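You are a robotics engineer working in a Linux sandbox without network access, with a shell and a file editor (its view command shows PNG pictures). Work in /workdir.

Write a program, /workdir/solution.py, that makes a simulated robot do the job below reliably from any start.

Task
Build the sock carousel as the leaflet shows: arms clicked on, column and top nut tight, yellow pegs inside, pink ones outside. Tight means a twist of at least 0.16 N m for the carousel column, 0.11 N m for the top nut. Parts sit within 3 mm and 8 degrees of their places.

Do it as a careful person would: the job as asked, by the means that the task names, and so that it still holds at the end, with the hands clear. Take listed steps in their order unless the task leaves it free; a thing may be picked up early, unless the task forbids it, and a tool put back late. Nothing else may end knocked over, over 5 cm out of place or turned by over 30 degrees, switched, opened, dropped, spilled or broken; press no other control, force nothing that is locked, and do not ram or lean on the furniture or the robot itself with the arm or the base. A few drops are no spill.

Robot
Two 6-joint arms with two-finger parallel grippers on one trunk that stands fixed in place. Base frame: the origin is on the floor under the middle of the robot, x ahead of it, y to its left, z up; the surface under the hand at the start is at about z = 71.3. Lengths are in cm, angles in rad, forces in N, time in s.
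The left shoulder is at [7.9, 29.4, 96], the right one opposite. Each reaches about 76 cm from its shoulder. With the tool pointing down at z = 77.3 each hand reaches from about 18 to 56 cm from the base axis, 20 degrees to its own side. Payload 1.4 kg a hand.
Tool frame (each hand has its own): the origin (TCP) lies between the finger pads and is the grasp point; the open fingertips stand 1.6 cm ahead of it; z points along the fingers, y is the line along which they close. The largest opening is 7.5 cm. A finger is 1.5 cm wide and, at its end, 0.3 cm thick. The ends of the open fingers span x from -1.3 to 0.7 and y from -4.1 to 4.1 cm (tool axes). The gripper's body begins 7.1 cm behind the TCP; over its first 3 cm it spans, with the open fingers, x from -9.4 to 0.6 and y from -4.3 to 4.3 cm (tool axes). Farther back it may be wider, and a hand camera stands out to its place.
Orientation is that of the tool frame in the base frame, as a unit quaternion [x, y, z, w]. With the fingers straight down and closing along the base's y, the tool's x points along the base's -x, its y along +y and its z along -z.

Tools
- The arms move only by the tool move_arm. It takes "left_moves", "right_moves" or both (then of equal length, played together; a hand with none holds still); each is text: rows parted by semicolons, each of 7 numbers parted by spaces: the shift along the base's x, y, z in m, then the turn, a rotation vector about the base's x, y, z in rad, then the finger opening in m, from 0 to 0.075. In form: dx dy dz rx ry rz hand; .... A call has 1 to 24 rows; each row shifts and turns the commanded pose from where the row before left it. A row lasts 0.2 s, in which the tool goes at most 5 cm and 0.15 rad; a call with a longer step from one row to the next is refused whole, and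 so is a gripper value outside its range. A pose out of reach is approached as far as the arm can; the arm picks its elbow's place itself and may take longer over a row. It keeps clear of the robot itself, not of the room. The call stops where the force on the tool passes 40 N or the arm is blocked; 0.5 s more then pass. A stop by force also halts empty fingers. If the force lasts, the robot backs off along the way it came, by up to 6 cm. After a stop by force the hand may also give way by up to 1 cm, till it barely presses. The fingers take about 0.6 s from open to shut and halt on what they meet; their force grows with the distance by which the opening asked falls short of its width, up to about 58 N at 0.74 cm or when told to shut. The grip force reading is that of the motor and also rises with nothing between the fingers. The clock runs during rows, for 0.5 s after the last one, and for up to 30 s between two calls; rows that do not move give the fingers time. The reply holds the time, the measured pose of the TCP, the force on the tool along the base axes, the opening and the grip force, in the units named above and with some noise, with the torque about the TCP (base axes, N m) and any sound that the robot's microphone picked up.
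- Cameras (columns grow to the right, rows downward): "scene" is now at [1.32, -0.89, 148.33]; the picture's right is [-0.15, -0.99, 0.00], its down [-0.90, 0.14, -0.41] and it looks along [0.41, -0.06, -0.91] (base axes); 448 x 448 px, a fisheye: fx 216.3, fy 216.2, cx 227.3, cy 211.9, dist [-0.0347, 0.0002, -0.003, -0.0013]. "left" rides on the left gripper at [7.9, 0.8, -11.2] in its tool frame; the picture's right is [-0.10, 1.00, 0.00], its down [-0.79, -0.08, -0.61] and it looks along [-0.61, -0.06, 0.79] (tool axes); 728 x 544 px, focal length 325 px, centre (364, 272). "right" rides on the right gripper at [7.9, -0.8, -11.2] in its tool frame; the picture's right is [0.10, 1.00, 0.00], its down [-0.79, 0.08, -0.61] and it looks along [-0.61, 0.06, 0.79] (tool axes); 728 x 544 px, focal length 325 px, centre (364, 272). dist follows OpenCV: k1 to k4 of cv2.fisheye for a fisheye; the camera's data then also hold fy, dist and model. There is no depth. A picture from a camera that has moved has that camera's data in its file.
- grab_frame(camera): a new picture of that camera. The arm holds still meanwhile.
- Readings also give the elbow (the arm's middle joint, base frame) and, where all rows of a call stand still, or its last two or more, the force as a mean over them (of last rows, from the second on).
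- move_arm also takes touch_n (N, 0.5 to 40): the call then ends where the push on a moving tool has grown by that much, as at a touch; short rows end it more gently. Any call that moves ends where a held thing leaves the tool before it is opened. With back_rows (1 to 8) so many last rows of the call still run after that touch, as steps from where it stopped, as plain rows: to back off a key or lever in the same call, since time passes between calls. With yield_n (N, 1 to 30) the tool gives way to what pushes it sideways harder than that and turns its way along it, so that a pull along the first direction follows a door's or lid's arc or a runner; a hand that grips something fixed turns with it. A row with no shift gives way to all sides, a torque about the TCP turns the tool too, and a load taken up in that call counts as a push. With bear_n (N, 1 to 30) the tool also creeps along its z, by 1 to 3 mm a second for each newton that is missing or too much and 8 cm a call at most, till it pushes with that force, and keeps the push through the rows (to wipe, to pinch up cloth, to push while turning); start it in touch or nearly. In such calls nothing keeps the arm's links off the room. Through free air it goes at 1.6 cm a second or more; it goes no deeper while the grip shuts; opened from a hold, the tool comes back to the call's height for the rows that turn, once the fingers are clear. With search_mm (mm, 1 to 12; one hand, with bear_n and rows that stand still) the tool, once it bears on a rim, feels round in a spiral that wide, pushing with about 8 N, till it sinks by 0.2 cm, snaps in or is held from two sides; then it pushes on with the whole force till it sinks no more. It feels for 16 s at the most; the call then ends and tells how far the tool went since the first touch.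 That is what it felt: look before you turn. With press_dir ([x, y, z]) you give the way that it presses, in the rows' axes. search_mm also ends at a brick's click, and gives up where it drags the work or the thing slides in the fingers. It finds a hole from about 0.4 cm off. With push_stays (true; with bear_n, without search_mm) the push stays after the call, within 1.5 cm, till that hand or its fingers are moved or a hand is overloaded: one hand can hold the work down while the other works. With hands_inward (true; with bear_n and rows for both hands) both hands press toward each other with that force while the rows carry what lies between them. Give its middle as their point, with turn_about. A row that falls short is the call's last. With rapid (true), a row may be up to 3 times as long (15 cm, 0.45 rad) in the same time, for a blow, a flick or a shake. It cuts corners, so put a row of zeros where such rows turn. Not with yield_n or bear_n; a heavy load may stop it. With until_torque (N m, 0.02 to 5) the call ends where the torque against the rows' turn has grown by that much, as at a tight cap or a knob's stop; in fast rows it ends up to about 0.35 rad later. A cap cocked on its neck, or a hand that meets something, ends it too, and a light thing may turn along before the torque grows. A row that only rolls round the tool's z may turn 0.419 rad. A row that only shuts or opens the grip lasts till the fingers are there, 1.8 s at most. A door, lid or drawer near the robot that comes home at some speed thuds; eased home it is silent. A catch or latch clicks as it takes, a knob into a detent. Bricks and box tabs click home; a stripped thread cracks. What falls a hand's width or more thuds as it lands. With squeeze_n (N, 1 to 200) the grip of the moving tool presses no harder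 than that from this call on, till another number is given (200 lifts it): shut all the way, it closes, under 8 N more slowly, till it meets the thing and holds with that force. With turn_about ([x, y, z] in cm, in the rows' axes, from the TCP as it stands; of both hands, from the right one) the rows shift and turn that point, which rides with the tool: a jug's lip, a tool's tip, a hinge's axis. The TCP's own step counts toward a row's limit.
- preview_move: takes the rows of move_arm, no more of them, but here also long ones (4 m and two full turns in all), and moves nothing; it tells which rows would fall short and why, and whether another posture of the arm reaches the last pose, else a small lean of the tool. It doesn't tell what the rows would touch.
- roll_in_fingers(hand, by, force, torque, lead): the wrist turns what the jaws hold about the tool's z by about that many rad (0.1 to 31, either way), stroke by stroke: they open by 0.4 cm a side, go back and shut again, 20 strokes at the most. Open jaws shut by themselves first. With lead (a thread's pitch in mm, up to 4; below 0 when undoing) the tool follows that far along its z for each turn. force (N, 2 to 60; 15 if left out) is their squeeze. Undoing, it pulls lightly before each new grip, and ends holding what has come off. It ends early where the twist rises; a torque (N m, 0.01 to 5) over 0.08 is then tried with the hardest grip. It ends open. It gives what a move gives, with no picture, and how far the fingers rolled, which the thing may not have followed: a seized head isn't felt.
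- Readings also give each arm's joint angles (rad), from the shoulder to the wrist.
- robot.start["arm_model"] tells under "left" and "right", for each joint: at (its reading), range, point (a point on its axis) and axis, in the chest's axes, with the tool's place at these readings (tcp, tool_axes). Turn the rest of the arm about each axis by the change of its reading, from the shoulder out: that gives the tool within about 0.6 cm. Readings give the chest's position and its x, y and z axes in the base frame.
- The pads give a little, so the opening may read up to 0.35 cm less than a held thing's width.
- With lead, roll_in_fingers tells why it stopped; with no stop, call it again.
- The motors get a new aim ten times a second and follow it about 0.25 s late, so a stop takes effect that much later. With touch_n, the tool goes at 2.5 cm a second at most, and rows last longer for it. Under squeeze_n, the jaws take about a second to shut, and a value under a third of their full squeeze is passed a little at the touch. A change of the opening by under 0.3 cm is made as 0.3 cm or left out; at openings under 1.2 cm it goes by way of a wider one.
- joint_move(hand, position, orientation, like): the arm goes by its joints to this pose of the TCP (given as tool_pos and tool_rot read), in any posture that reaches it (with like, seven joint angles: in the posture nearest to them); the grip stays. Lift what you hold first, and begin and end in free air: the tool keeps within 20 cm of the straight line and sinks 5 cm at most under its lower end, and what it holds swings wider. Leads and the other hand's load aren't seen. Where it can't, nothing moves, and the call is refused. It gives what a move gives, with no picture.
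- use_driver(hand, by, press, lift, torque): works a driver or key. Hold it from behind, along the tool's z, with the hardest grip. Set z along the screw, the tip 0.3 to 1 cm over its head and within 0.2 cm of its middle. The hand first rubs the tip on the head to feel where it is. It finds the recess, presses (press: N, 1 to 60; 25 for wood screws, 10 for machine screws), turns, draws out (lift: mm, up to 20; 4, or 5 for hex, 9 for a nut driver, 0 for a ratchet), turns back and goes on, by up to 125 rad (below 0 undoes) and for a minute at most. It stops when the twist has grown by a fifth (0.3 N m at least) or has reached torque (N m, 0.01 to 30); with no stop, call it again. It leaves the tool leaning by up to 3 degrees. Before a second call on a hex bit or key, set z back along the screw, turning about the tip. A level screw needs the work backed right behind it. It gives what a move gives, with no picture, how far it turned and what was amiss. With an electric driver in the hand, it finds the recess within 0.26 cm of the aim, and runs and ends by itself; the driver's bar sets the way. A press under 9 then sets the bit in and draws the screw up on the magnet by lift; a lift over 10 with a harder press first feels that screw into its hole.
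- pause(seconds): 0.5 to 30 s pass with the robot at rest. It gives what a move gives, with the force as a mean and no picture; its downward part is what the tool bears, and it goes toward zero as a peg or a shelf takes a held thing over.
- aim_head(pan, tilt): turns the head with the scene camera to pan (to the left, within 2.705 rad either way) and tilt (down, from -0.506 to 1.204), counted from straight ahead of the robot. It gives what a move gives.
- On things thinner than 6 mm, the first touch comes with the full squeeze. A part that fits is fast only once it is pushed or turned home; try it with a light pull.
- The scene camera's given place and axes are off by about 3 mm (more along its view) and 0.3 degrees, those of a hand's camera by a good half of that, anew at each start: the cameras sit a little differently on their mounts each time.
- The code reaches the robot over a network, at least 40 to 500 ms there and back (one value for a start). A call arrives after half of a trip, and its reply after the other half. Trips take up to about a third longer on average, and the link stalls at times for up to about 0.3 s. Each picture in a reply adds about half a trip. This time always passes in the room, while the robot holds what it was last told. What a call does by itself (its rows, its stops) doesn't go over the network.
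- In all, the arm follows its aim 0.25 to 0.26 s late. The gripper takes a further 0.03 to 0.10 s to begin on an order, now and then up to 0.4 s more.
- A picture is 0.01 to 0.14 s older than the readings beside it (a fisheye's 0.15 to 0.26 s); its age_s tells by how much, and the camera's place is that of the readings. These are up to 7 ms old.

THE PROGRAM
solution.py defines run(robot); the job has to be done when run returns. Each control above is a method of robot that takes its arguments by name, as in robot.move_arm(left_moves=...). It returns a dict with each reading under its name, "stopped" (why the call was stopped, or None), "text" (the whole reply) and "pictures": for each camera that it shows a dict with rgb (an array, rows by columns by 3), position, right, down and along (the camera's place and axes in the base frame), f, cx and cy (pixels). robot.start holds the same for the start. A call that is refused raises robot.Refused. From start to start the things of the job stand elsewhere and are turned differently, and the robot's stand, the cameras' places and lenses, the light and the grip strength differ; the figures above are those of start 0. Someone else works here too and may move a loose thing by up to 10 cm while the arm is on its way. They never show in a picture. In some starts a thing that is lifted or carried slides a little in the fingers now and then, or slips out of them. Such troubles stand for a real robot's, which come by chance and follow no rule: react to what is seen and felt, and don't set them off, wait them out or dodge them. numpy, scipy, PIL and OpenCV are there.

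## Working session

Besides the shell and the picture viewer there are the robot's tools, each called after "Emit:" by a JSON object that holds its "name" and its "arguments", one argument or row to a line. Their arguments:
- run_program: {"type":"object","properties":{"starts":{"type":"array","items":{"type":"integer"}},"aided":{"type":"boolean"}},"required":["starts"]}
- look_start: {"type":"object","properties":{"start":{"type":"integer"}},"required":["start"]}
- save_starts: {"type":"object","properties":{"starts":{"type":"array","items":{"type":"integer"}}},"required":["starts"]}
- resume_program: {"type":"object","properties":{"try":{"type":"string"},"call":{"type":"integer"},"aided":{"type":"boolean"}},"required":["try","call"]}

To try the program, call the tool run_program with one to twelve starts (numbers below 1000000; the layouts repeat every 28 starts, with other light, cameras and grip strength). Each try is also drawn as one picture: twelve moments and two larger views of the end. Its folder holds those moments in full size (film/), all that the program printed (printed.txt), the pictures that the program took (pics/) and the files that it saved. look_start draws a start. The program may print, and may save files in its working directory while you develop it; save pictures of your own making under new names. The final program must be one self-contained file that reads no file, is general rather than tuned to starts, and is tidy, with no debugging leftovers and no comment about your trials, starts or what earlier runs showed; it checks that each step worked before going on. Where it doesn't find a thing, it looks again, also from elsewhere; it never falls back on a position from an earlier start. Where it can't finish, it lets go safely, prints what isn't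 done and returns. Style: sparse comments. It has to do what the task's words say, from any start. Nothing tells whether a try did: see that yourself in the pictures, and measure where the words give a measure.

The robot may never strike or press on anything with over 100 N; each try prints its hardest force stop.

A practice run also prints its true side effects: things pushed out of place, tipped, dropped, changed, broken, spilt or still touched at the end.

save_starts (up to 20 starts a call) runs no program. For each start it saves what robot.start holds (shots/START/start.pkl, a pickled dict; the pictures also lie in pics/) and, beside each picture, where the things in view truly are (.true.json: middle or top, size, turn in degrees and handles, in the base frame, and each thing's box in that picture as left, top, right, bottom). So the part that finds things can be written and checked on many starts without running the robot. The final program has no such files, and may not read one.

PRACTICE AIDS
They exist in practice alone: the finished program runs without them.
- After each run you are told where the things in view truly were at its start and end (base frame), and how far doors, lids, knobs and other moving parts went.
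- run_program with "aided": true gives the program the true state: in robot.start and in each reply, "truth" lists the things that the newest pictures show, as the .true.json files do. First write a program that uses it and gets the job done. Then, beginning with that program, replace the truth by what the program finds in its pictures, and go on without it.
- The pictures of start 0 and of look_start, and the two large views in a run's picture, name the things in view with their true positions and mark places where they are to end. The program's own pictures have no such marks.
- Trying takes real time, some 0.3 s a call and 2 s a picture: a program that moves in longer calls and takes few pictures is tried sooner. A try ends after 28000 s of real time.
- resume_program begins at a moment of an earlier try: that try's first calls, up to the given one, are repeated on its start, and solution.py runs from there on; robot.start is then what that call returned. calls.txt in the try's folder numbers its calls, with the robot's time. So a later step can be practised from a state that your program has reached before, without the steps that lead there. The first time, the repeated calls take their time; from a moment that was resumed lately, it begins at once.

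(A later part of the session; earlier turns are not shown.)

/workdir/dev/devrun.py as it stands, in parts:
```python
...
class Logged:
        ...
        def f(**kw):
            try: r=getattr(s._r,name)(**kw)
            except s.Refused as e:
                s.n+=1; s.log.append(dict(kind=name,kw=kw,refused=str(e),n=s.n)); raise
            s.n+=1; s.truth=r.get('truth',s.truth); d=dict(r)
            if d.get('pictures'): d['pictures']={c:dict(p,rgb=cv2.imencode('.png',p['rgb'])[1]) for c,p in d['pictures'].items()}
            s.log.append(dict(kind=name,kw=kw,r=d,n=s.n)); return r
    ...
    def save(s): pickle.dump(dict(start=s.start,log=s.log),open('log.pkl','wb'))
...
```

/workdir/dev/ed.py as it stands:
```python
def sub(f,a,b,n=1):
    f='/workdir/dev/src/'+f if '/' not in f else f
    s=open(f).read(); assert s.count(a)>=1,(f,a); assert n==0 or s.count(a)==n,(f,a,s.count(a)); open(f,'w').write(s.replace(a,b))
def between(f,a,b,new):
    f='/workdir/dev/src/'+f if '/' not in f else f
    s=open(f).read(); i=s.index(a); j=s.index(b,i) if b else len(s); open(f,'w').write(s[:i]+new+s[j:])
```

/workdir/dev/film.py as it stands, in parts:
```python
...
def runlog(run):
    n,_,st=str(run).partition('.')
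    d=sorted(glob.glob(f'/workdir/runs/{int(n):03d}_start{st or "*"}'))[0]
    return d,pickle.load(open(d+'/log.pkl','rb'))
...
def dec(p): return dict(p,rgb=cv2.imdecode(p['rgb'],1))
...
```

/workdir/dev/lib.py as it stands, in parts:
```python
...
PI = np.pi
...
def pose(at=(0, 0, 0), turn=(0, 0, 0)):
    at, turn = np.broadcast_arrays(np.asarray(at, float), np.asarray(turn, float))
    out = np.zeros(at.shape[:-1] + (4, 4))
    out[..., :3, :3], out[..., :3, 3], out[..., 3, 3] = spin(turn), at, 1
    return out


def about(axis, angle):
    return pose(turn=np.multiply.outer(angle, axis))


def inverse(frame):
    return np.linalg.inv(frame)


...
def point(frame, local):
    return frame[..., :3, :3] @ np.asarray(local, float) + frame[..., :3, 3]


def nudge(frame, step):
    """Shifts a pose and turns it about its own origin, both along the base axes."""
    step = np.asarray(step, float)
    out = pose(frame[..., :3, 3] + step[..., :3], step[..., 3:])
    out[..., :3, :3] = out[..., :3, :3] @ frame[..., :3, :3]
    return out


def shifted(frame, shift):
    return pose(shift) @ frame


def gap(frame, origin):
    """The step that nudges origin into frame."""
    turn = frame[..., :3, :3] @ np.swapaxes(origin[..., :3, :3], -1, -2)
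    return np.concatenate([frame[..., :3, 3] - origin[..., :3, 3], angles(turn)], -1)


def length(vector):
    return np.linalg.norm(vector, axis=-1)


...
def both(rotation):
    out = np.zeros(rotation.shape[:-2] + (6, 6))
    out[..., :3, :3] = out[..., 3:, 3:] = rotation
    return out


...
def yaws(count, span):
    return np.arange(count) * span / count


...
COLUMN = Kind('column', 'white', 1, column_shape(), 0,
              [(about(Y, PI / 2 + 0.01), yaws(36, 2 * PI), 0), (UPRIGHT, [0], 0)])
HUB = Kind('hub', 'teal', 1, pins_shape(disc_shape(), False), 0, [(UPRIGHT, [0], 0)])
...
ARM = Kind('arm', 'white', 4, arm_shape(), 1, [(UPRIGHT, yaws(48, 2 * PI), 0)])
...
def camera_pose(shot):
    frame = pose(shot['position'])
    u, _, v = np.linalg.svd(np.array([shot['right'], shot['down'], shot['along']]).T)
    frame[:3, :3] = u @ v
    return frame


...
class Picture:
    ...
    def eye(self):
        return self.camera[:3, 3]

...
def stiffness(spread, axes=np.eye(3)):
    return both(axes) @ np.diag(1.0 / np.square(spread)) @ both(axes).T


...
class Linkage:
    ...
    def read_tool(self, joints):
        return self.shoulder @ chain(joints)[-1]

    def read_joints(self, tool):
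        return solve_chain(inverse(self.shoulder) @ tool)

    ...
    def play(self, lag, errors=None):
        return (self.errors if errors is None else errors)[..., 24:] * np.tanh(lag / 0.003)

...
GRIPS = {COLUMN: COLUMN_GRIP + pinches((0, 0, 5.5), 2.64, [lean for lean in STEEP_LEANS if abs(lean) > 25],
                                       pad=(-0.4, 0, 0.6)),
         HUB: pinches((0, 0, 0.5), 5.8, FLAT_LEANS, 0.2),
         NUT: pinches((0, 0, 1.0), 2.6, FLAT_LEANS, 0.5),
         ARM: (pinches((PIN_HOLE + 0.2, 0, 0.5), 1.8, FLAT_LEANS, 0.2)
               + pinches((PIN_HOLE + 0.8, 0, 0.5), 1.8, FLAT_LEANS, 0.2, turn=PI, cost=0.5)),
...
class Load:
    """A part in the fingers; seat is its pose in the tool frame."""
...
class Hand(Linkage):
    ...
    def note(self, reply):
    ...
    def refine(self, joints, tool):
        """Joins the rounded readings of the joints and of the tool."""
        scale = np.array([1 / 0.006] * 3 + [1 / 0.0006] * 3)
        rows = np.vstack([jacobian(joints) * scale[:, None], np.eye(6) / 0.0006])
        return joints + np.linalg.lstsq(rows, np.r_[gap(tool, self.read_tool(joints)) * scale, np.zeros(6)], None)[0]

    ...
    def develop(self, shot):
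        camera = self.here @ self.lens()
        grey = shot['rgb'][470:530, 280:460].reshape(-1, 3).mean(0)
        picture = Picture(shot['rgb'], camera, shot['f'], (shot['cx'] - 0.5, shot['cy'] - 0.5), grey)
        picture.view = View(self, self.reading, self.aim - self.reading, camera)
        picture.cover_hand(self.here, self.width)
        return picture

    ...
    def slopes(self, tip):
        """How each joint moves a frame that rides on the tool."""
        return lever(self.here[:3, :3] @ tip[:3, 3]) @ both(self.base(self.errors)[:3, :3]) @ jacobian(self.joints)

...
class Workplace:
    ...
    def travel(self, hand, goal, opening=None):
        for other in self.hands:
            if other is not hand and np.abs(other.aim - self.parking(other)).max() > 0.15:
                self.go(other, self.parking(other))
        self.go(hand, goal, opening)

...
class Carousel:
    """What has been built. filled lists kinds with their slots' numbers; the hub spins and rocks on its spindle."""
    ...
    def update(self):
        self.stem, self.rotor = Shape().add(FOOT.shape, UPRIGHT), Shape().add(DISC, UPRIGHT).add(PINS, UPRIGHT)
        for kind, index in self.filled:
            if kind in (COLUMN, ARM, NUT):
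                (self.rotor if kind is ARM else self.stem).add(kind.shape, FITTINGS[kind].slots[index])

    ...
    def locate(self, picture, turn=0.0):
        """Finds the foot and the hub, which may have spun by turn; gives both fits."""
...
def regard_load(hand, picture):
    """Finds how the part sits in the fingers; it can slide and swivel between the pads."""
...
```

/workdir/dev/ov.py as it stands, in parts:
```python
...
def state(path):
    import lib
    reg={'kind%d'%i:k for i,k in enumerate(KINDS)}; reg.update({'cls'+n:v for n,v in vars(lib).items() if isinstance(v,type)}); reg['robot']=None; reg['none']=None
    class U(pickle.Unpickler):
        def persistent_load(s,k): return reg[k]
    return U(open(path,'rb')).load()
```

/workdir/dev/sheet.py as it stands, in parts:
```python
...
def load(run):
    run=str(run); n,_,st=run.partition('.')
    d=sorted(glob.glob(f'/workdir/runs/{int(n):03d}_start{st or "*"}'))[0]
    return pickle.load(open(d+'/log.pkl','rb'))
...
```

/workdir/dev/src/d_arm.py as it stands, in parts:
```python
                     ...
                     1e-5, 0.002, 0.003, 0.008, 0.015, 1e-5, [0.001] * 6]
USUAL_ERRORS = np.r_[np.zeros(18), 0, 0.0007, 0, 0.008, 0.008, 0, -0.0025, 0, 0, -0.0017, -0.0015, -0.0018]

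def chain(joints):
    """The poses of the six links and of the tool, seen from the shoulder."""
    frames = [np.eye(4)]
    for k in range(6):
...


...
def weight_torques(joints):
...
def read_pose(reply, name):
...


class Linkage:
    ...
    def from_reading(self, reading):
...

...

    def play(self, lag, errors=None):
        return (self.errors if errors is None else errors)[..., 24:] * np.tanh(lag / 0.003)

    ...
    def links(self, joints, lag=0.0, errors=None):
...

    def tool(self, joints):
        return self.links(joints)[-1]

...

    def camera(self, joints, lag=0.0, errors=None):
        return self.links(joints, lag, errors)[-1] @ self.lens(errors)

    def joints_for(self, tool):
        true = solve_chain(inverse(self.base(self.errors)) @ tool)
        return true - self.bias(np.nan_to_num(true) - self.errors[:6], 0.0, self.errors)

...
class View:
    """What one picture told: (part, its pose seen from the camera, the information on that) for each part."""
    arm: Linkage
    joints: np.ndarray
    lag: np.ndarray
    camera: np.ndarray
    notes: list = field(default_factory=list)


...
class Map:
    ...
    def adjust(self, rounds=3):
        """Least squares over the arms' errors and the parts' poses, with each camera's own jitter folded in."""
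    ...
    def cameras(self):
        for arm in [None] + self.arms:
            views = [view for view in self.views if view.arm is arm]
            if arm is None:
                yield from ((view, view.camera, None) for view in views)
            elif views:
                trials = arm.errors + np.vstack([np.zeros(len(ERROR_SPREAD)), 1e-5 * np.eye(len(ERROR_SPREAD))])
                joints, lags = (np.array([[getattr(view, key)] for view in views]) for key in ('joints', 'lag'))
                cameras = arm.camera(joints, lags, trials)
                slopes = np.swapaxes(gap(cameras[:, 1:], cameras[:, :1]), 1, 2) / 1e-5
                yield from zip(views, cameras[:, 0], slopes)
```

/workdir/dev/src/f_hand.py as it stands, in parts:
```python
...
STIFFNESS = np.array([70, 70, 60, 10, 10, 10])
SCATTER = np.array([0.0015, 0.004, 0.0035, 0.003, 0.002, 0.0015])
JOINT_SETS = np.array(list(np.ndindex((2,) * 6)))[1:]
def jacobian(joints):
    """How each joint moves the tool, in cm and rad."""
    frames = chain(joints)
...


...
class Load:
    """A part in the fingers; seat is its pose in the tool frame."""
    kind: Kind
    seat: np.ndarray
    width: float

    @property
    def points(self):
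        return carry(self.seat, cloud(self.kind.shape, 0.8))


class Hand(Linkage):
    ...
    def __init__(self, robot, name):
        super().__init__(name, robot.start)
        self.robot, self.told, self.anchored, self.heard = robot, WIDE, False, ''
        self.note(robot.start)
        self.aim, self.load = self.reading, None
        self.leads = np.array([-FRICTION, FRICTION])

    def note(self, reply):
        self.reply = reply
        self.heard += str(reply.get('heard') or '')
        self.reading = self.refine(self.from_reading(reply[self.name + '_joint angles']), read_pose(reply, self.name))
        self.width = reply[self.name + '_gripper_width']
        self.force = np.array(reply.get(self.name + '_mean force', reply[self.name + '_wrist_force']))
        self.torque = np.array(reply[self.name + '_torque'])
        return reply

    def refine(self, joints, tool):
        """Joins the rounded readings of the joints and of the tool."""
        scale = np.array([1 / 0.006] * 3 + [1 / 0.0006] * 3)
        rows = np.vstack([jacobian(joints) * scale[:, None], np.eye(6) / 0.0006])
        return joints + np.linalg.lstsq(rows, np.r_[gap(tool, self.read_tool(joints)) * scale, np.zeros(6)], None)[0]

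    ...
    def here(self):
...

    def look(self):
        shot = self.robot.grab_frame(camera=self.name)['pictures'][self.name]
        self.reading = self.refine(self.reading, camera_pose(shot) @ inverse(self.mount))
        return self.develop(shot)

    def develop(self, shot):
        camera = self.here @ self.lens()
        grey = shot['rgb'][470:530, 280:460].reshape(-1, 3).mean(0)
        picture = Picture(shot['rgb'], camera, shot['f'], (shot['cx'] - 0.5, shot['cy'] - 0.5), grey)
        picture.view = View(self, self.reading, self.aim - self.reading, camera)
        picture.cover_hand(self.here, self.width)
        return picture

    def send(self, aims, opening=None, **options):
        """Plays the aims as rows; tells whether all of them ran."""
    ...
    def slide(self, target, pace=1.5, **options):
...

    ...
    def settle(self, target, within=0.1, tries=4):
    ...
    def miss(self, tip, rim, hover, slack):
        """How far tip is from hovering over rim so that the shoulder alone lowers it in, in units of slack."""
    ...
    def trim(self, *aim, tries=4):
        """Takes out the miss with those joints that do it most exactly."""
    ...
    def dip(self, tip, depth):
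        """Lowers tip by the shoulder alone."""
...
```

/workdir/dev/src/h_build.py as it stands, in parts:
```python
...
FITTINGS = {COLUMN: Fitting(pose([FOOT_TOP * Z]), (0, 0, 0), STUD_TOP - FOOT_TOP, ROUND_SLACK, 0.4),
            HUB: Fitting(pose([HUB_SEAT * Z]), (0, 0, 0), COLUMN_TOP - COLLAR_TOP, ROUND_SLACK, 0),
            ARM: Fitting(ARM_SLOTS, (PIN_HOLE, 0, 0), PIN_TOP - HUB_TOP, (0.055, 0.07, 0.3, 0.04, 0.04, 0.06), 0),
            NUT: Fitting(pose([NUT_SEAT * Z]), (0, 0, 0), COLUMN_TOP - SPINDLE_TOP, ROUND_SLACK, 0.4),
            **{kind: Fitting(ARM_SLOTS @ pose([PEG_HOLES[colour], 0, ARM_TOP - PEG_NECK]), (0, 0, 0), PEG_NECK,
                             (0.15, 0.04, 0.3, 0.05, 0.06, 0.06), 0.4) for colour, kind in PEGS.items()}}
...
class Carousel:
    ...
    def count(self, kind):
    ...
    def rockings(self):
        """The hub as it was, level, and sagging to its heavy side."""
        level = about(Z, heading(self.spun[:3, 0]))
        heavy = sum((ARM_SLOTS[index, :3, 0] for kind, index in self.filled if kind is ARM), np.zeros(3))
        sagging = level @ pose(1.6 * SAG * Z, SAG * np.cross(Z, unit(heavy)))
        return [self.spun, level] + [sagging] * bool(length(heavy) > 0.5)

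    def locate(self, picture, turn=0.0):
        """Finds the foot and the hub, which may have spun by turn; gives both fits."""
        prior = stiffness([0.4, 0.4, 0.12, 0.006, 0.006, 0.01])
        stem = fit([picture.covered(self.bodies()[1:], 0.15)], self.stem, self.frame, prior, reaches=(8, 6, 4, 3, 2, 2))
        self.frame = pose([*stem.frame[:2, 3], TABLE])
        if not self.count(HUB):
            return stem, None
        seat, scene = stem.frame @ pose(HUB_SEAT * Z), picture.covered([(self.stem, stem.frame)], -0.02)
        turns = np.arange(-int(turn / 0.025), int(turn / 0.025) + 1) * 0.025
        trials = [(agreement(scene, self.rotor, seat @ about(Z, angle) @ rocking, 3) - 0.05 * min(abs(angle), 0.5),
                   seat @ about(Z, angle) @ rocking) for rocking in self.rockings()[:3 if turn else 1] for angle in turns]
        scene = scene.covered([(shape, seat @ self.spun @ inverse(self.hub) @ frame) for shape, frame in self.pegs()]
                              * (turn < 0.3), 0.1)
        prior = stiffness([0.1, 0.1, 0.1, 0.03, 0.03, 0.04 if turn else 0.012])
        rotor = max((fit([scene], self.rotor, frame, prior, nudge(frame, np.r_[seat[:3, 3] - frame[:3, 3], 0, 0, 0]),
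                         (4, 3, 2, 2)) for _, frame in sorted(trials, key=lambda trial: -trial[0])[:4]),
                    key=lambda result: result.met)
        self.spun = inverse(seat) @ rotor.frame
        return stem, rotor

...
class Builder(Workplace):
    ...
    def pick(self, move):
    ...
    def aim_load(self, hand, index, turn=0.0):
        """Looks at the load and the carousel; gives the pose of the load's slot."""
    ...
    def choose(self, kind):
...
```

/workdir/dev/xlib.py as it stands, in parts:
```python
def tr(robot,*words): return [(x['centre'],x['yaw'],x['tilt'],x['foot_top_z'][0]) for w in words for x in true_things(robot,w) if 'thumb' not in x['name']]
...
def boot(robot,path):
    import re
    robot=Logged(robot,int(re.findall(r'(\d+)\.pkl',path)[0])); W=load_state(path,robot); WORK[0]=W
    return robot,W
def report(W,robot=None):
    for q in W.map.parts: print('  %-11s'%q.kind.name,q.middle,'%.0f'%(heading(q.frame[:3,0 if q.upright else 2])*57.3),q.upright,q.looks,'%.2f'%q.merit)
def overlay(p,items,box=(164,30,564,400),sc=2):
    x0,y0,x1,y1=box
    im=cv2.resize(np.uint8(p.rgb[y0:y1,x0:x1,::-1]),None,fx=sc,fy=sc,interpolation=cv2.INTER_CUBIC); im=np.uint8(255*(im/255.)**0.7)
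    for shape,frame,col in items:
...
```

```bash
cd /workdir/dev; cat > t_play.py <<'EOF'
from ov import *
import lib
lib.trace=lambda *a:None
rows=[]
for run,lo,hi in (('28',271,393),('27',270,381),('25',270,531)):
  W=state('/workdir/runs/023_start1/state_260.pkl'); h=W.hands[1]; h.heard=''
  import glob
  st=sorted(glob.glob('/workdir/runs/0%s_start1/state_*.pkl'%run))[0]; W2=state(st); h.errors=W2.hands[1].errors; print(h.errors[24:]*1e3,h.errors[18:24]*1e3)
  d,L=runlog(run); cmd=h.read_tool(h.aim); last=np.zeros(6); prev=h.reading.copy(); hist=[]
  seat=W2.hands[1].load.seat if W2.hands[1].load else pose([3.75,0,0.62])@inverse(pose(GRIPS[ARM].frames[0][:3,3]*0))
  if run=='28':
      G=GRIPS[ARM]; k=np.flatnonzero((np.abs(G.leans-0.35)<0.01)&(G.costs>0.5))[0]; seat=inverse(G.frames[k])
  h.load=Load(ARM,seat,1.8); C=Carousel(np.array([37.9,6.2,74])); C.filled=[(COLUMN,0),(HUB,0)]; C.update(); C.spun=about(Z,np.radians(43))
  for e in L['log']:
    if e['n']>hi: break
    if e['kind']=='move_arm':
        if 'right_moves' in e['kw']:
          for row in e['kw']['right_moves'].split(';'):
            v=np.array(row.split(),float); cmd=nudge(cmd,np.r_[v[:3]*100,v[3:6]])
        h.note(e['r']); h.aim=h.read_joints(cmd)
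        dq=h.reading-prev; last=(last+dq).clip(-0.004,0.004); prev=h.reading.copy()
    elif e['kind']=='grab_frame' and e['n']>=lo:
        shot=dec(e['r']['pictures']['right']); r0=h.reading.copy(); h.reading=h.refine(h.reading,camera_pose(shot)@inverse(h.mount))
        p=h.develop(shot); regard_load(h,p); s,r=C.locate(p,0.2)
        rows.append(dict(run=run,n=e['n'],q=h.reading.copy(),dq=h.reading-r0,lag=h.aim-h.reading,last=last/0.004,rot=point(r.frame,[0,0,1.5]),stem=point(s.frame,[0,0,12.2]),cam=p.camera,J=h.slopes(inverse(h.here)@pose(point(r.frame,[0,0,1.5])))[:3],play=h.play(h.aim-h.reading),F=h.force))
pickle.dump(rows,open('play.pkl','wb'))
EOF
python3 t_play.py; cat > t_play2.py <<'EOF'
import pickle,numpy as np
np.set_printoptions(precision=2,suppress=True,linewidth=200)
R=pickle.load(open('play.pkl','rb'))
for r in R[:26]: print(r['n'],(r['rot']-R[0]['rot'])*10,(r['stem']-R[0]['stem'])*10,'lag',np.round(r['lag']*1e3),'last',np.round(r['last'],1),np.round(r['dq']*1e3,1))
runs=['28','27','25']
for key in ('rot','stem'):
  y=np.concatenate([r[key]-r['J']@r['play'] for r in R])
  base=np.vstack([np.kron(np.array([[r['run']==k for k in runs]]),np.eye(3)) for r in R])
  for name,fs in dict(none=[],tanh=[lambda r:np.tanh(r['lag']/0.003)],lag=[lambda r:r['lag']/0.01],last=[lambda r:r['last']],lastlag=[lambda r:r['last'],lambda r:r['lag']/0.01]).items():
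    A=np.hstack([base]+[np.vstack([-r['J']*f(r) for r in R]) for f in fs]); x=np.linalg.lstsq(A,y,rcond=None)[0]; e=(y-A@x).reshape(-1,3)
    print(key,name,[e[[r['run']==k for r in R]].std(0)*10 for k in runs],x[9:]*1e3)
  e=np.array([r[key] for r in R]); print(key,'current',[e[[r['run']==k for r in R]].std(0)*10 for k in runs])
EOF
python3 t_play2.py
```

```text
[-2.813 -0.278 -0.136 -1.739 -1.643 -1.995] [ 0.     0.822 -0.834  8.82  11.947  0.   ]
[-2.714 -0.248 -0.156 -1.728 -1.65  -2.129] [ 0.     0.84  -0.717  9.064 11.537  0.   ]
[-2.744 -0.216 -0.129 -1.704 -1.637 -2.087] [ 0.     0.854 -0.721  9.211 10.588  0.   ]
271 [0. 0. 0.] [0. 0. 0.] lag [  3.   4.  -5.   7. -16. -15.] last [ 1.  1. -1.  1. -1. -1.] [ 0.7  0.5  0.1 -0.3  0.9 -0.2]
275 [-0.9  -0.27  0.  ] [-0.74 -0.42 -0.04] lag [  1.   7.   6.  -3. -11.  -7.] last [ 1.   0.9  1.  -1.  -0.9 -1. ] [ 0.6  0.4  0.  -0.7 -0.1 -0. ]
280 [-0.75  0.46  0.1 ] [-0.66  0.3   0.01] lag [-0.  8. -0.  0. -9.  4.] last [ 0.9  0.7  1.  -0.7 -0.6  1. ] [ 0.2  0.6 -0.2 -0.8  0.3  0.2]
285 [ 0.02 -0.52  0.44] [ 0.16 -0.67  0.34] lag [  1. -18.   1.  -0. -14.  -8.] last [ 0.6  0.6  0.6 -0.6 -0.6 -1. ] [-0.1  0.5 -0.  -0.7  0.2 -0. ]
292 [-0.62  0.07 -0.04] [-0.33  0.03 -0.12] lag [  0.  13. -24.  16. -10.  -7.] last [ 0.6  1.  -1.   1.  -1.  -1. ] [ 0.9  0.6  0.5 -0.3  0.8  0.2]
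297 [-0.23 -0.83 -0.04] [ 0.08 -1.17  0.04] lag [  0.  11.   3.  -3. -11.   6.] last [ 0.3  0.9 -0.7  0.2 -1.   1. ] [ 0.3  0.1  0.2 -0.1  0.7 -0.2]
302 [-0.84 -0.57 -0.45] [-0.51 -0.81 -0.23] lag [ -0.  10.   3.  -2. -12.   9.] last [ 0.4  1.  -0.7 -0.1 -0.7  1. ] [ 0.4  0.1  0.2 -0.2  0.5 -0.1]
307 [-0.47  0.41 -0.39] [-0.11  0.09 -0.23] lag [ -1.  10.   3.   1. -11.  -9.] last [ 0.6  0.9 -0.7 -0.8 -0.8  0.4] [ 0.2  0.2 -0.  -0.4  0.4 -0.2]
310 [-1.11 -0.52 -0.75] [-0.76 -0.91 -0.2 ] lag [ -0.   7.  16.  -6. -12.  -8.] last [ 0.4  1.  -1.   1.  -0.5  0.2] [ 0.5  0.6 -0.2 -0.9  0.3 -0.4]
315 [-0.97 -0.43  0.35] [-0.75 -0.54  0.26] lag [ -0. -26.   8.  -5.  -8.   8.] last [ 0.4  0.7  0.7  0.9 -1.  -0.6] [ 0.7  0.7  0.3 -0.7  0.6 -0.1]
320 [-0.98 -0.1  -0.05] [-0.83 -0.17 -0.16] lag [ -0.   9.   2.  -2.   7. -13.] last [ 0.5  1.  -1.   0.1  0.4 -1. ] [ 0.2  0.3  0.1 -0.4  0.7 -0.3]
325 [-1.39 -0.57 -0.33] [-1.23 -0.77 -0.14] lag [-0. 10.  9. -4.  7. -9.] last [ 0.4  0.9 -1.   0.7  0.8 -1. ] [ 0.2  0.3 -0.1 -0.6  0.5 -0.4]
332 [-0.27 -1.03 -0.4 ] [-0.11 -1.12 -0.49] lag [ 1. 17. -3.  3.  1. -9.] last [ 0.  1. -1.  1.  1. -1.] [0.6 0.3 1.  1.1 0.4 0.2]
337 [-1.5  -0.05 -0.05] [-1.33 -0.07 -0.18] lag [-0.  8. 16. -9.  2. -9.] last [ 0.6  1.   1.   1.   1.  -1. ] [-0.   0.4  0.3 -0.1  0.5 -0.1]
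344 [-1.13 -0.09  0.29] [-0.32  0.25  0.24] lag [  2. -19.  -4.   2.   5.  -6.] last [ 0.9 -0.9  0.9 -0.8  1.  -0.9] [ 0.3  0.6  0.2 -0.6  0.5  0.1]
349 [-0.32 -0.81  0.38] [ 0.58 -0.6   0.36] lag [  1. -18.  -4.   2. -10.   7.] last [ 0.5 -0.8  1.  -0.7 -1.   1. ] [ 0.2  0.2 -0.1 -0.4  0.5 -0.4]
356 [-1.02  0.24 -0.1 ] [-0.32  0.22 -0.3 ] lag [  0.  22. -23.  17. -12.   6.] last [ 0.7  1.  -1.   1.  -0.3  0.8] [ 0.4 -0.  -0.6 -0.8  0.8  0.3]
361 [-2.18  0.22 -0.03] [-1.61  0.01 -0.14] lag [-1. 12. -1. -5.  4. -5.] last [ 0.8  0.8 -0.7 -1.   1.  -0.6] [ 0.4 -0.2  0.3  0.2  0.7  0.4]
366 [-0.65 -0.75 -0.12] [-0.07 -0.98 -0.14] lag [ 1. 11.  1. -2.  8. -7.] last [ 0.4  0.7 -1.  -1.   0.9 -0.9] [-0.1  0.9  0.  -0.8  0.2  0.3]
371 [-1.97  0.31  0.01] [-1.47  0.26 -0.17] lag [-1. 11.  8. -5.  4.  3.] last [ 0.8  0.8 -0.9 -0.1  1.   1. ] [ 0.5  0.3 -0.2 -0.8  0.2 -0.1]
378 [-1.66  0.09 -0.23] [-1.04 -0.01 -0.39] lag [-0. 16.  1.  2. -0. -8.] last [ 0.8  1.  -1.   1.   1.  -0.6] [ 0.1 -0.4  0.7  1.2  0.4 -0.1]
383 [-1.22  0.97  0.08] [-0.64  1.08 -0.07] lag [ -0.  14. -12.   8.   4.  -9.] last [ 0.7  0.9  1.  -1.   0.7 -0.2] [ 0.3  0.7  1.   0.3  0.5 -0. ]
388 [-1.86  0.15 -0.16] [-1.16 -0.05 -0.13] lag [ -0.  18.   5.  -3.   5. -10.] last [ 0.7  0.7 -0.3  0.4  0.3 -1. ] [ 0.4 -0.1 -0.3 -0.6  0.6 -0.1]
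393 [-1.9  -0.39  0.05] [-1.4  -0.5  -0.12] lag [ 0. 11. 12. -7.  4.  5.] last [ 0.4  1.  -1.   1.   1.   1. ] [ 1.  -0.1  0.1 -0.1  0.1 -0. ]
270 [ 0.64 -1.11 -0.8 ] [ 0.92 -0.98 -0.37] lag [  4.  21. -12.   7. -11.  -6.] last [ 1.  1. -1.  1. -1. -1.] [-0.1 -0.3  0.9  2.  -0.3 -0.6]
272 [-0.18 -0.81 -0.38] [ 0.15 -0.49  0.06] lag [ -2. -24.   2.  -1.   5.   8.] last [-1. -1.  1. -1.  1.  1.] [-0.1  1.1  0.1 -0.8 -0.5 -0.5]
rot none [array([0.37, 0.37, 0.36]), array([0.86, 0.76, 0.66]), array([0.9 , 0.87, 0.49])] []
rot tanh [array([0.49, 0.47, 0.22]), array([0.42, 0.38, 0.39]), array([0.44, 0.38, 0.22])] [-2.85 -1.16 -0.17 -0.28 -0.83 -1.24]
rot lag [array([0.46, 0.41, 0.2 ]), array([0.45, 0.44, 0.31]), array([0.51, 0.41, 0.21])] [-6.33 -0.56 -0.22 -0.2  -1.14 -1.24]
rot last [array([0.37, 0.21, 0.29]), array([0.43, 0.34, 0.47]), array([0.37, 0.31, 0.28])] [-2.97 -1.25 -0.21 -0.35 -1.   -0.32]
rot lastlag [array([0.36, 0.22, 0.2 ]), array([0.4 , 0.35, 0.32]), array([0.38, 0.32, 0.2 ])] [-2.64 -0.21 -0.04 -0.28 -0.8   0.55 -0.85 -0.5  -0.18 -0.07 -0.28 -1.21]
rot current [array([0.62, 0.48, 0.27]), array([0.52, 0.41, 0.6 ]), array([0.49, 0.46, 0.53])]
stem none [array([0.31, 0.41, 0.32]), array([0.82, 0.75, 0.6 ]), array([0.92, 0.87, 0.47])] []
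stem tanh [array([0.41, 0.47, 0.17]), array([0.34, 0.34, 0.31]), array([0.42, 0.36, 0.22])] [-2.96 -1.11 -0.25 -0.09 -0.52 -1.33]
stem lag [array([0.37, 0.43, 0.1 ]), array([0.39, 0.4 , 0.19]), array([0.47, 0.39, 0.21])] [-6.52 -0.55 -0.29 -0.06 -0.78 -1.34]
stem last [array([0.27, 0.24, 0.23]), array([0.35, 0.3 , 0.38]), array([0.33, 0.31, 0.34])] [-3.05 -1.18 -0.21 -0.3  -0.76 -0.23]
stem lastlag [array([0.25, 0.23, 0.1 ]), array([0.32, 0.29, 0.19]), array([0.32, 0.31, 0.21])] [-2.61 -0.08  0.04 -0.35 -0.8   0.76 -1.09 -0.53 -0.29  0.11  0.09 -1.46]
stem current [array([0.57, 0.54, 0.21]), array([0.46, 0.41, 0.55]), array([0.5 , 0.45, 0.51])]
```

```bash
cd /workdir/dev; cat > /tmp/e1.py <<'EOF'
import sys; sys.path.insert(0,'/workdir/dev')
from ed import *
sub('d_arm.py',"0, 0.0007, 0, 0.008, 0.008, 0, -0.0025, 0, 0, -0.0017, -0.0015, -0.0018]","0, 0.0007, 0, 0.008, 0.008, 0, -0.0028, -0.001, -0.0002, -0.0006, -0.0011, -0.0012]")
between('d_arm.py',"    def play(self","    def tool(self",'''    def links(self, joints, gears=0.0, errors=None):
        """gears tells for each joint, from -1 to 1, at which end of its play the motor stands."""
        errors = self.errors if errors is None else errors
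        base = self.base(errors)
        return [base @ frame for frame in chain(joints + self.bias(joints, errors) + errors[..., 24:] * gears)]

    @staticmethod
    def bias(joints, errors):
        return errors[..., :6] + errors[..., 18:24] * weight_torques(joints)

''')
sub('d_arm.py',"""    def camera(self, joints, lag=0.0, errors=None):
        return self.links(joints, lag, errors)""","""    def camera(self, joints, gears, errors):
        return self.links(joints, gears, errors)""")
sub('d_arm.py',"self.errors[:6], 0.0, self.errors)","self.errors[:6], self.errors)")
sub('d_arm.py',"    lag: np.ndarray","    gears: np.ndarray")
sub('d_arm.py',"joints, lags = (np.array([[getattr(view, key)] for view in views]) for key in ('joints', 'lag'))","joints, gears = (np.array([[getattr(view, key)] for view in views]) for key in ('joints', 'gears'))")
sub('d_arm.py',"arm.camera(joints, lags, trials)","arm.camera(joints, gears, trials)")
sub('f_hand.py',"""        self.note(robot.start)
""","""        self.reading, self.gears = np.zeros(6), np.zeros(6)
        self.note(robot.start)
""")
sub('f_hand.py',"self.reading = self.refine(self.from_reading(reply[self.name + '_joint angles']), read_pose(reply, self.name))","self.read(self.from_reading(reply[self.name + '_joint angles']), read_pose(reply, self.name))")
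between('f_hand.py',"    def refine(","    @property\n    def here",'''    def read(self, joints, tool):
        """Joins the rounded readings of the joints and of the tool, and follows the play in the gears."""
        scale = np.array([1 / 0.006] * 3 + [1 / 0.0006] * 3)
        rows = np.vstack([jacobian(joints) * scale[:, None], np.eye(6) / 0.0006])
        joints = joints + np.linalg.lstsq(rows, np.r_[gap(tool, self.read_tool(joints)) * scale, np.zeros(6)], None)[0]
        self.gears, self.reading = (self.gears + (joints - self.reading) / PLAY).clip(-1, 1), joints

    @property
    def joints(self):
        return self.reading + self.errors[24:] * self.gears

''')
sub('f_hand.py',"self.reading = self.refine(self.reading, camera_pose(shot) @ inverse(self.mount))","self.read(self.reading, camera_pose(shot) @ inverse(self.mount))")
sub('f_hand.py',"self.reading, self.aim - self.reading, camera)","self.reading, self.gears, camera)")
sub('f_hand.py',"SCATTER = np.array([0.0015,","PLAY = np.array([0.003, 0.003, 0.002, 0.002, 0.003, 0.003])\nSCATTER = np.array([0.0018,")
sub('f_hand.py',"    def points(self",'''    def wiggle(self, size):
        """Circles the wrist's aim, which shakes a part down a chamfer."""
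        turns = yaws(9, 4.5 * PI)
        self.send(np.vstack([self.aim + size * np.outer(np.cos(turns), np.eye(6)[3]) + size * np.outer(np.sin(turns), np.eye(6)[4]),
                             self.aim]))

    def points(self''')
sub('h_build.py',"prior = stiffness([0.1, 0.1, 0.1, 0.03, 0.03, 0.04 if turn else 0.012])","prior = stiffness([0.1, 0.1, 0.1, *[0.03 if self.count(ARM) else 0.003] * 2, 0.04 if turn else 0.012])")
sub('h_build.py',"        return [self.spun, level] + [sagging] * bool(length(heavy) > 0.5)","        return [self.spun, level] + [sagging] * bool(length(heavy) > 0.5) if self.count(ARM) else [level]")
sub('xlib.py',"WORK[0]=W\n","""WORK[0]=W
    for h in W.hands:
        if not hasattr(h,'gears'): h.gears=np.tanh((h.aim-h.reading)/0.003); h.heard=''
    for v in W.map.views:
        if not hasattr(v,'gears'): v.gears=None if v.lag is None else np.tanh(v.lag/0.003); W.map.old=True
    if W.map.__dict__.pop('old',0): W.map.adjust()
""")
EOF
python3 /tmp/e1.py; cat > x9.py <<'EOF'
def run(robot):
    robot,W=boot(robot,'/workdir/runs/023_start1/state_260.pkl')
    try:
        h=W.hands[1]; W.carousel=C=Carousel(W.carousel.frame[:3,3]); C.filled=[(COLUMN,0),(HUB,0)]; C.update()
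        C.locate(h.look(),PI/4); F=FITTINGS[ARM]; print(h.errors[24:]*1e3)
        m=W.choose(ARM); h=m.hand; idx=m.index; W.pick(m)
        W.travel(h,h.joints_for(shifted(m.target,(F.entry+2)*Z)@inverse(h.load.seat)))
        slot=W.aim_load(h,idx,0.2)
        lip=pose(F.lip); tip=h.load.seat@lip; rim=shifted(slot,F.entry*Z)@lip
        def seen(turn):
            slot=W.aim_load(h,idx,turn); return h.load.seat@lip,shifted(slot,F.entry*Z)@lip
        def g(): return (both(rim[:3,:3]).T@gap(h.here@tip,rim)*10)[:3]
        for off in [(0,0),(0.07,0),(-0.07,0),(0,0.1),(0,-0.1),(0.14,0),(-0.14,0),(0,0.2),(0,-0.2),(0.1,0.1),(-0.1,-0.1),(0.2,0),(-0.2,0),(0,0)]:
            h.settle(shifted(rim,0.6*Z)@inverse(tip),0.3,1); tip,rim=seen(0.2)
            n=robot.n; h.trim(tip,rim@pose([*off,0]),0.45,F.slack); n=robot.n-n
            U=(0.1,0.1,0.1,0.0175,0.0175,0.0175); exp=-h.miss(tip,rim,0.45,U)[0]
            tip,rim=seen(0); pre=-h.miss(tip,rim,0.45,U)[0]
            h.dip(tip,(h.here@tip)[2,3]-rim[2,3]+0.8); a=g(); f=h.force; out=[]
            for size in (0.025,0.04):
                if g()[2]>-3.5: h.wiggle(size); out.append(g())
            tip,rim=seen(0.2)
            print('PECK',off,n,'exp',exp[:3],'pre',pre,'read',a,'wig',*out,'seen',g(),f[2],[t[1:3] for t in tr(robot,'hub')],h.heard)
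            if h.heard: break
            h.slide(shifted(rim,0.8*Z)@inverse(tip),0.5)
    except Exception: traceback.print_exc(file=sys.stdout)
    robot.save()
EOF
cd ..; python3 dev/build.py dev/devrun.py dev/xlib.py dev/x9.py; python3 -c "import solution"
```

```text
Traceback (most recent call last):
  File "/tmp/e1.py", line 42, in <module>
    sub('f_hand.py',"    def points(self",'''    def wiggle(self, size):
    ~~~^^^^^^^^^^^^^^^^^^^^^^^^^^^^^^^^^^^^^^^^^^^^^^^^^^^^^^^^^^^^^^^^^
  File "/workdir/dev/ed.py", line 3, in sub
    s=open(f).read(); assert s.count(a)>=1,(f,a); assert n==0 or s.count(a)==n,(f,a,s.count(a)); open(f,'w').write(s.replace(a,b))
                                                         ^^^^^^^^^^^^^^^^^^^^^
AssertionError: ('/workdir/dev/src/f_hand.py', '    def points(self', 2)
```

Emit:
{"name": "resume_program", "arguments": {
  "try": "023_start1",
  "call": 260,
  "aided": true
}}

```text
start 1: the program ran to its end; ended at 397 s after 1 calls; force stops 0; side effects: none; picture: runs/029_start1/film.png
truly, at the start (base frame, cm): weighted carousel foot middle [37.8, 6.1, 75.8], turned -91.0 degrees; carousel hub middle [48.3, -24.1, 75.1], turned -125.0 degrees; carousel arm middle [23.7, -17.2, 74.5], turned -106.0 degrees; carousel arm middle [30.4, -15.8, 74.5], turned -90.0 degrees; carousel arm middle [36.0, -13.1, 74.5], turned -89.0 degrees; carousel arm middle [46.2, -9.7, 74.5], turned -100.0 degrees; yellow sock peg middle [44.6, -32.5, 76.6], turned 139.0 degrees; yellow sock peg middle [20.9, -27.7, 76.6], turned 162.0 degrees; yellow sock peg middle [41.3, -15.9, 76.6], turned 88.0 degrees; yellow sock peg middle [38.8, -22.3, 76.6], turned 23.0 degrees; pink sock peg middle [32.1, -8.1,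 76.6], turned 170.0 degrees; pink sock peg middle [41.5, -10.3, 76.6], turned 174.0 degrees; pink sock peg middle [47.9, -37.4, 76.6], turned -103.0 degrees; carousel column middle [26.3, -3.3, 75.6], turned -171.0 degrees; top nut middle [63.9, -34.8, 75.0], turned -179.0 degrees; peg block middle [32.5, -29.5, 75.2], turned -90.0 degrees
truly, at the end (base frame, cm): weighted carousel foot middle [37.8, 6.3, 75.8], turned -99.0 degrees; carousel hub middle [37.8, 6.3, 85.8], turned -138.0 degrees; carousel arm middle [23.7, -17.2, 74.5], turned -106.0 degrees; carousel arm middle [30.4, -15.8, 74.5], turned -90.0 degrees; carousel arm middle [36.0, -13.1, 74.5], turned -89.0 degrees; carousel arm middle [46.2, -9.7, 74.5], turned -100.0 degrees; pink sock peg middle [41.5, -10.3, 76.6], turned 174.0 degrees; carousel column middle [37.8, 6.3, 82.1], turned 79.0 degrees; crank grip middle [43.5, 24.5, 75.7], turned 90.0 degrees; crank arm middle [36.5, 28.3, 75.4], turned -90.0 degrees; axle cap middle [54.5, 22.5, 74.7], turned 90.0 degrees; thumb nut middle [50.0, 27.7, 74.7], turned 90.0 degrees; carousel leaflet middle [64.5, -4.4, 87.3], turned -88.0 degrees; brake disc middle [43.0, 33.0, 74.5], turned -90.0 degrees; thumb nut middle [50.0, 33.5, 74.7], turned 90.0 degrees; winch bridge middle [38.5, 47.0, 74.4], turned -90.0 degrees
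Traceback (most recent call last):
  File "solution.py", line 1838, in run
    C.locate(h.look(),PI/4); F=FITTINGS[ARM]; print(h.errors[24:]*1e3)
             ~~~~~~^^
  File "solution.py", line 1136, in look
    self.read(self.reading, camera_pose(shot) @ inverse(self.mount))
    ~~~~~~~~~^^^^^^^^^^^^^^^^^^^^^^^^^^^^^^^^^^^^^^^^^^^^^^^^^^^^^^^
  File "solution.py", line 1124, in read
    self.gears, self.reading = (self.gears + (joints - self.reading) / PLAY).clip(-1, 1), joints
                                ^^^^^^^^^^
AttributeError: 'Hand' object has no attribute 'gears'. Did you mean: 'leads'?
```

```bash
cd /workdir; dev/p 250 7; dev/p 260 | grep PECK
```

```text
/workdir/runs/029_start1
Traceback (most recent call last):
  File "solution.py", line 1838, in run
    C.locate(h.look(),PI/4); F=FITTINGS[ARM]; print(h.errors[24:]*1e3)
             ~~~~~~^^
  File "solution.py", line 1136, in look
    self.read(self.reading, camera_pose(shot) @ inverse(self.mount))
    ~~~~~~~~~^^^^^^^^^^^^^^^^^^^^^^^^^^^^^^^^^^^^^^^^^^^^^^^^^^^^^^^
```

```bash
cd /workdir; ls dev dev/src; wc -l dev/src/*.py; cat /tmp/e1.py | tail -80
```

```text
dev:
a.png
an1.py
b.png
ba0.py
ba1.pkl
ba1.py
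base.py
build.py
calfit.py
coarse.pkl
colstat.py
devrun.py
ed.py
explore1.py
explore2.py
explore3.py
explore4.py
explore5.py
explore6.py
film.py
fit0.py
kin.py
lay.py
lay0.png
lay1.png
lib.py
models0.py
ortho.py
ov.py
ov0.py
ovs.py
p
play.pkl
plot.py
pnp.py
pnp6.pkl
pnp7.1.pkl
pnp7.10.pkl
pnp7.17.pkl
rect.py
sheet.py
src
survey.py
survey0.png
survey1.png
survey2.png
t_a.py
t_map.py
t_play.py
t_play2.py
t_room.py
t_yaw.py
txt.py
x1.py
x10.py
x2.py
x3.py
x4.py
x5.py
x6.py
x7.py
x8.py
x9.py
xlib.py
zoom.py

dev/src:
a_geom.py
b_shapes.py
c_vision.py
d_arm.py
e_space.py
f_hand.py
g_job.py
h_build.py
  105 dev/src/a_geom.py
  167 dev/src/b_shapes.py
  362 dev/src/c_vision.py
  283 dev/src/d_arm.py
  146 dev/src/e_space.py
  202 dev/src/f_hand.py
  207 dev/src/g_job.py
  300 dev/src/h_build.py
 1772 total
import sys; sys.path.insert(0,'/workdir/dev')
from ed import *
sub('d_arm.py',"0, 0.0007, 0, 0.008, 0.008, 0, -0.0025, 0, 0, -0.0017, -0.0015, -0.0018]","0, 0.0007, 0, 0.008, 0.008, 0, -0.0028, -0.001, -0.0002, -0.0006, -0.0011, -0.0012]")
between('d_arm.py',"    def play(self","    def tool(self",'''    def links(self, joints, gears=0.0, errors=None):
        """gears tells for each joint, from -1 to 1, at which end of its play the motor stands."""
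        errors = self.errors if errors is None else errors
        base = self.base(errors)
        return [base @ frame for frame in chain(joints + self.bias(joints, errors) + errors[..., 24:] * gears)]

    @staticmethod
    def bias(joints, errors):
        return errors[..., :6] + errors[..., 18:24] * weight_torques(joints)

''')
sub('d_arm.py',"""    def camera(self, joints, lag=0.0, errors=None):
        return self.links(joints, lag, errors)""","""    def camera(self, joints, gears, errors):
        return self.links(joints, gears, errors)""")
sub('d_arm.py',"self.errors[:6], 0.0, self.errors)","self.errors[:6], self.errors)")
sub('d_arm.py',"    lag: np.ndarray","    gears: np.ndarray")
sub('d_arm.py',"joints, lags = (np.array([[getattr(view, key)] for view in views]) for key in ('joints', 'lag'))","joints, gears = (np.array([[getattr(view, key)] for view in views]) for key in ('joints', 'gears'))")
sub('d_arm.py',"arm.camera(joints, lags, trials)","arm.camera(joints, gears, trials)")
sub('f_hand.py',"""        self.note(robot.start)
""","""        self.reading, self.gears = np.zeros(6), np.zeros(6)
        self.note(robot.start)
""")
sub('f_hand.py',"self.reading = self.refine(self.from_reading(reply[self.name + '_joint angles']), read_pose(reply, self.name))","self.read(self.from_reading(reply[self.name + '_joint angles']), read_pose(reply, self.name))")
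between('f_hand.py',"    def refine(","    @property\n    def here",'''    def read(self, joints, tool):
        """Joins the rounded readings of the joints and of the tool, and follows the play in the gears."""
        scale = np.array([1 / 0.006] * 3 + [1 / 0.0006] * 3)
        rows = np.vstack([jacobian(joints) * scale[:, None], np.eye(6) / 0.0006])
        joints = joints + np.linalg.lstsq(rows, np.r_[gap(tool, self.read_tool(joints)) * scale, np.zeros(6)], None)[0]
        self.gears, self.reading = (self.gears + (joints - self.reading) / PLAY).clip(-1, 1), joints

    @property
    def joints(self):
        return self.reading + self.errors[24:] * self.gears

''')
sub('f_hand.py',"self.reading = self.refine(self.reading, camera_pose(shot) @ inverse(self.mount))","self.read(self.reading, camera_pose(shot) @ inverse(self.mount))")
sub('f_hand.py',"self.reading, self.aim - self.reading, camera)","self.reading, self.gears, camera)")
sub('f_hand.py',"SCATTER = np.array([0.0015,","PLAY = np.array([0.003, 0.003, 0.002, 0.002, 0.003, 0.003])\nSCATTER = np.array([0.0018,")
sub('f_hand.py',"    def points(self",'''    def wiggle(self, size):
        """Circles the wrist's aim, which shakes a part down a chamfer."""
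        turns = yaws(9, 4.5 * PI)
        self.send(np.vstack([self.aim + size * np.outer(np.cos(turns), np.eye(6)[3]) + size * np.outer(np.sin(turns), np.eye(6)[4]),
                             self.aim]))

    def points(self''')
sub('h_build.py',"prior = stiffness([0.1, 0.1, 0.1, 0.03, 0.03, 0.04 if turn else 0.012])","prior = stiffness([0.1, 0.1, 0.1, *[0.03 if self.count(ARM) else 0.003] * 2, 0.04 if turn else 0.012])")
sub('h_build.py',"        return [self.spun, level] + [sagging] * bool(length(heavy) > 0.5)","        return [self.spun, level] + [sagging] * bool(length(heavy) > 0.5) if self.count(ARM) else [level]")
sub('xlib.py',"WORK[0]=W\n","""WORK[0]=W
    for h in W.hands:
        if not hasattr(h,'gears'): h.gears=np.tanh((h.aim-h.reading)/0.003); h.heard=''
    for v in W.map.views:
        if not hasattr(v,'gears'): v.gears=None if v.lag is None else np.tanh(v.lag/0.003); W.map.old=True
    if W.map.__dict__.pop('old',0): W.map.adjust()
""")
```

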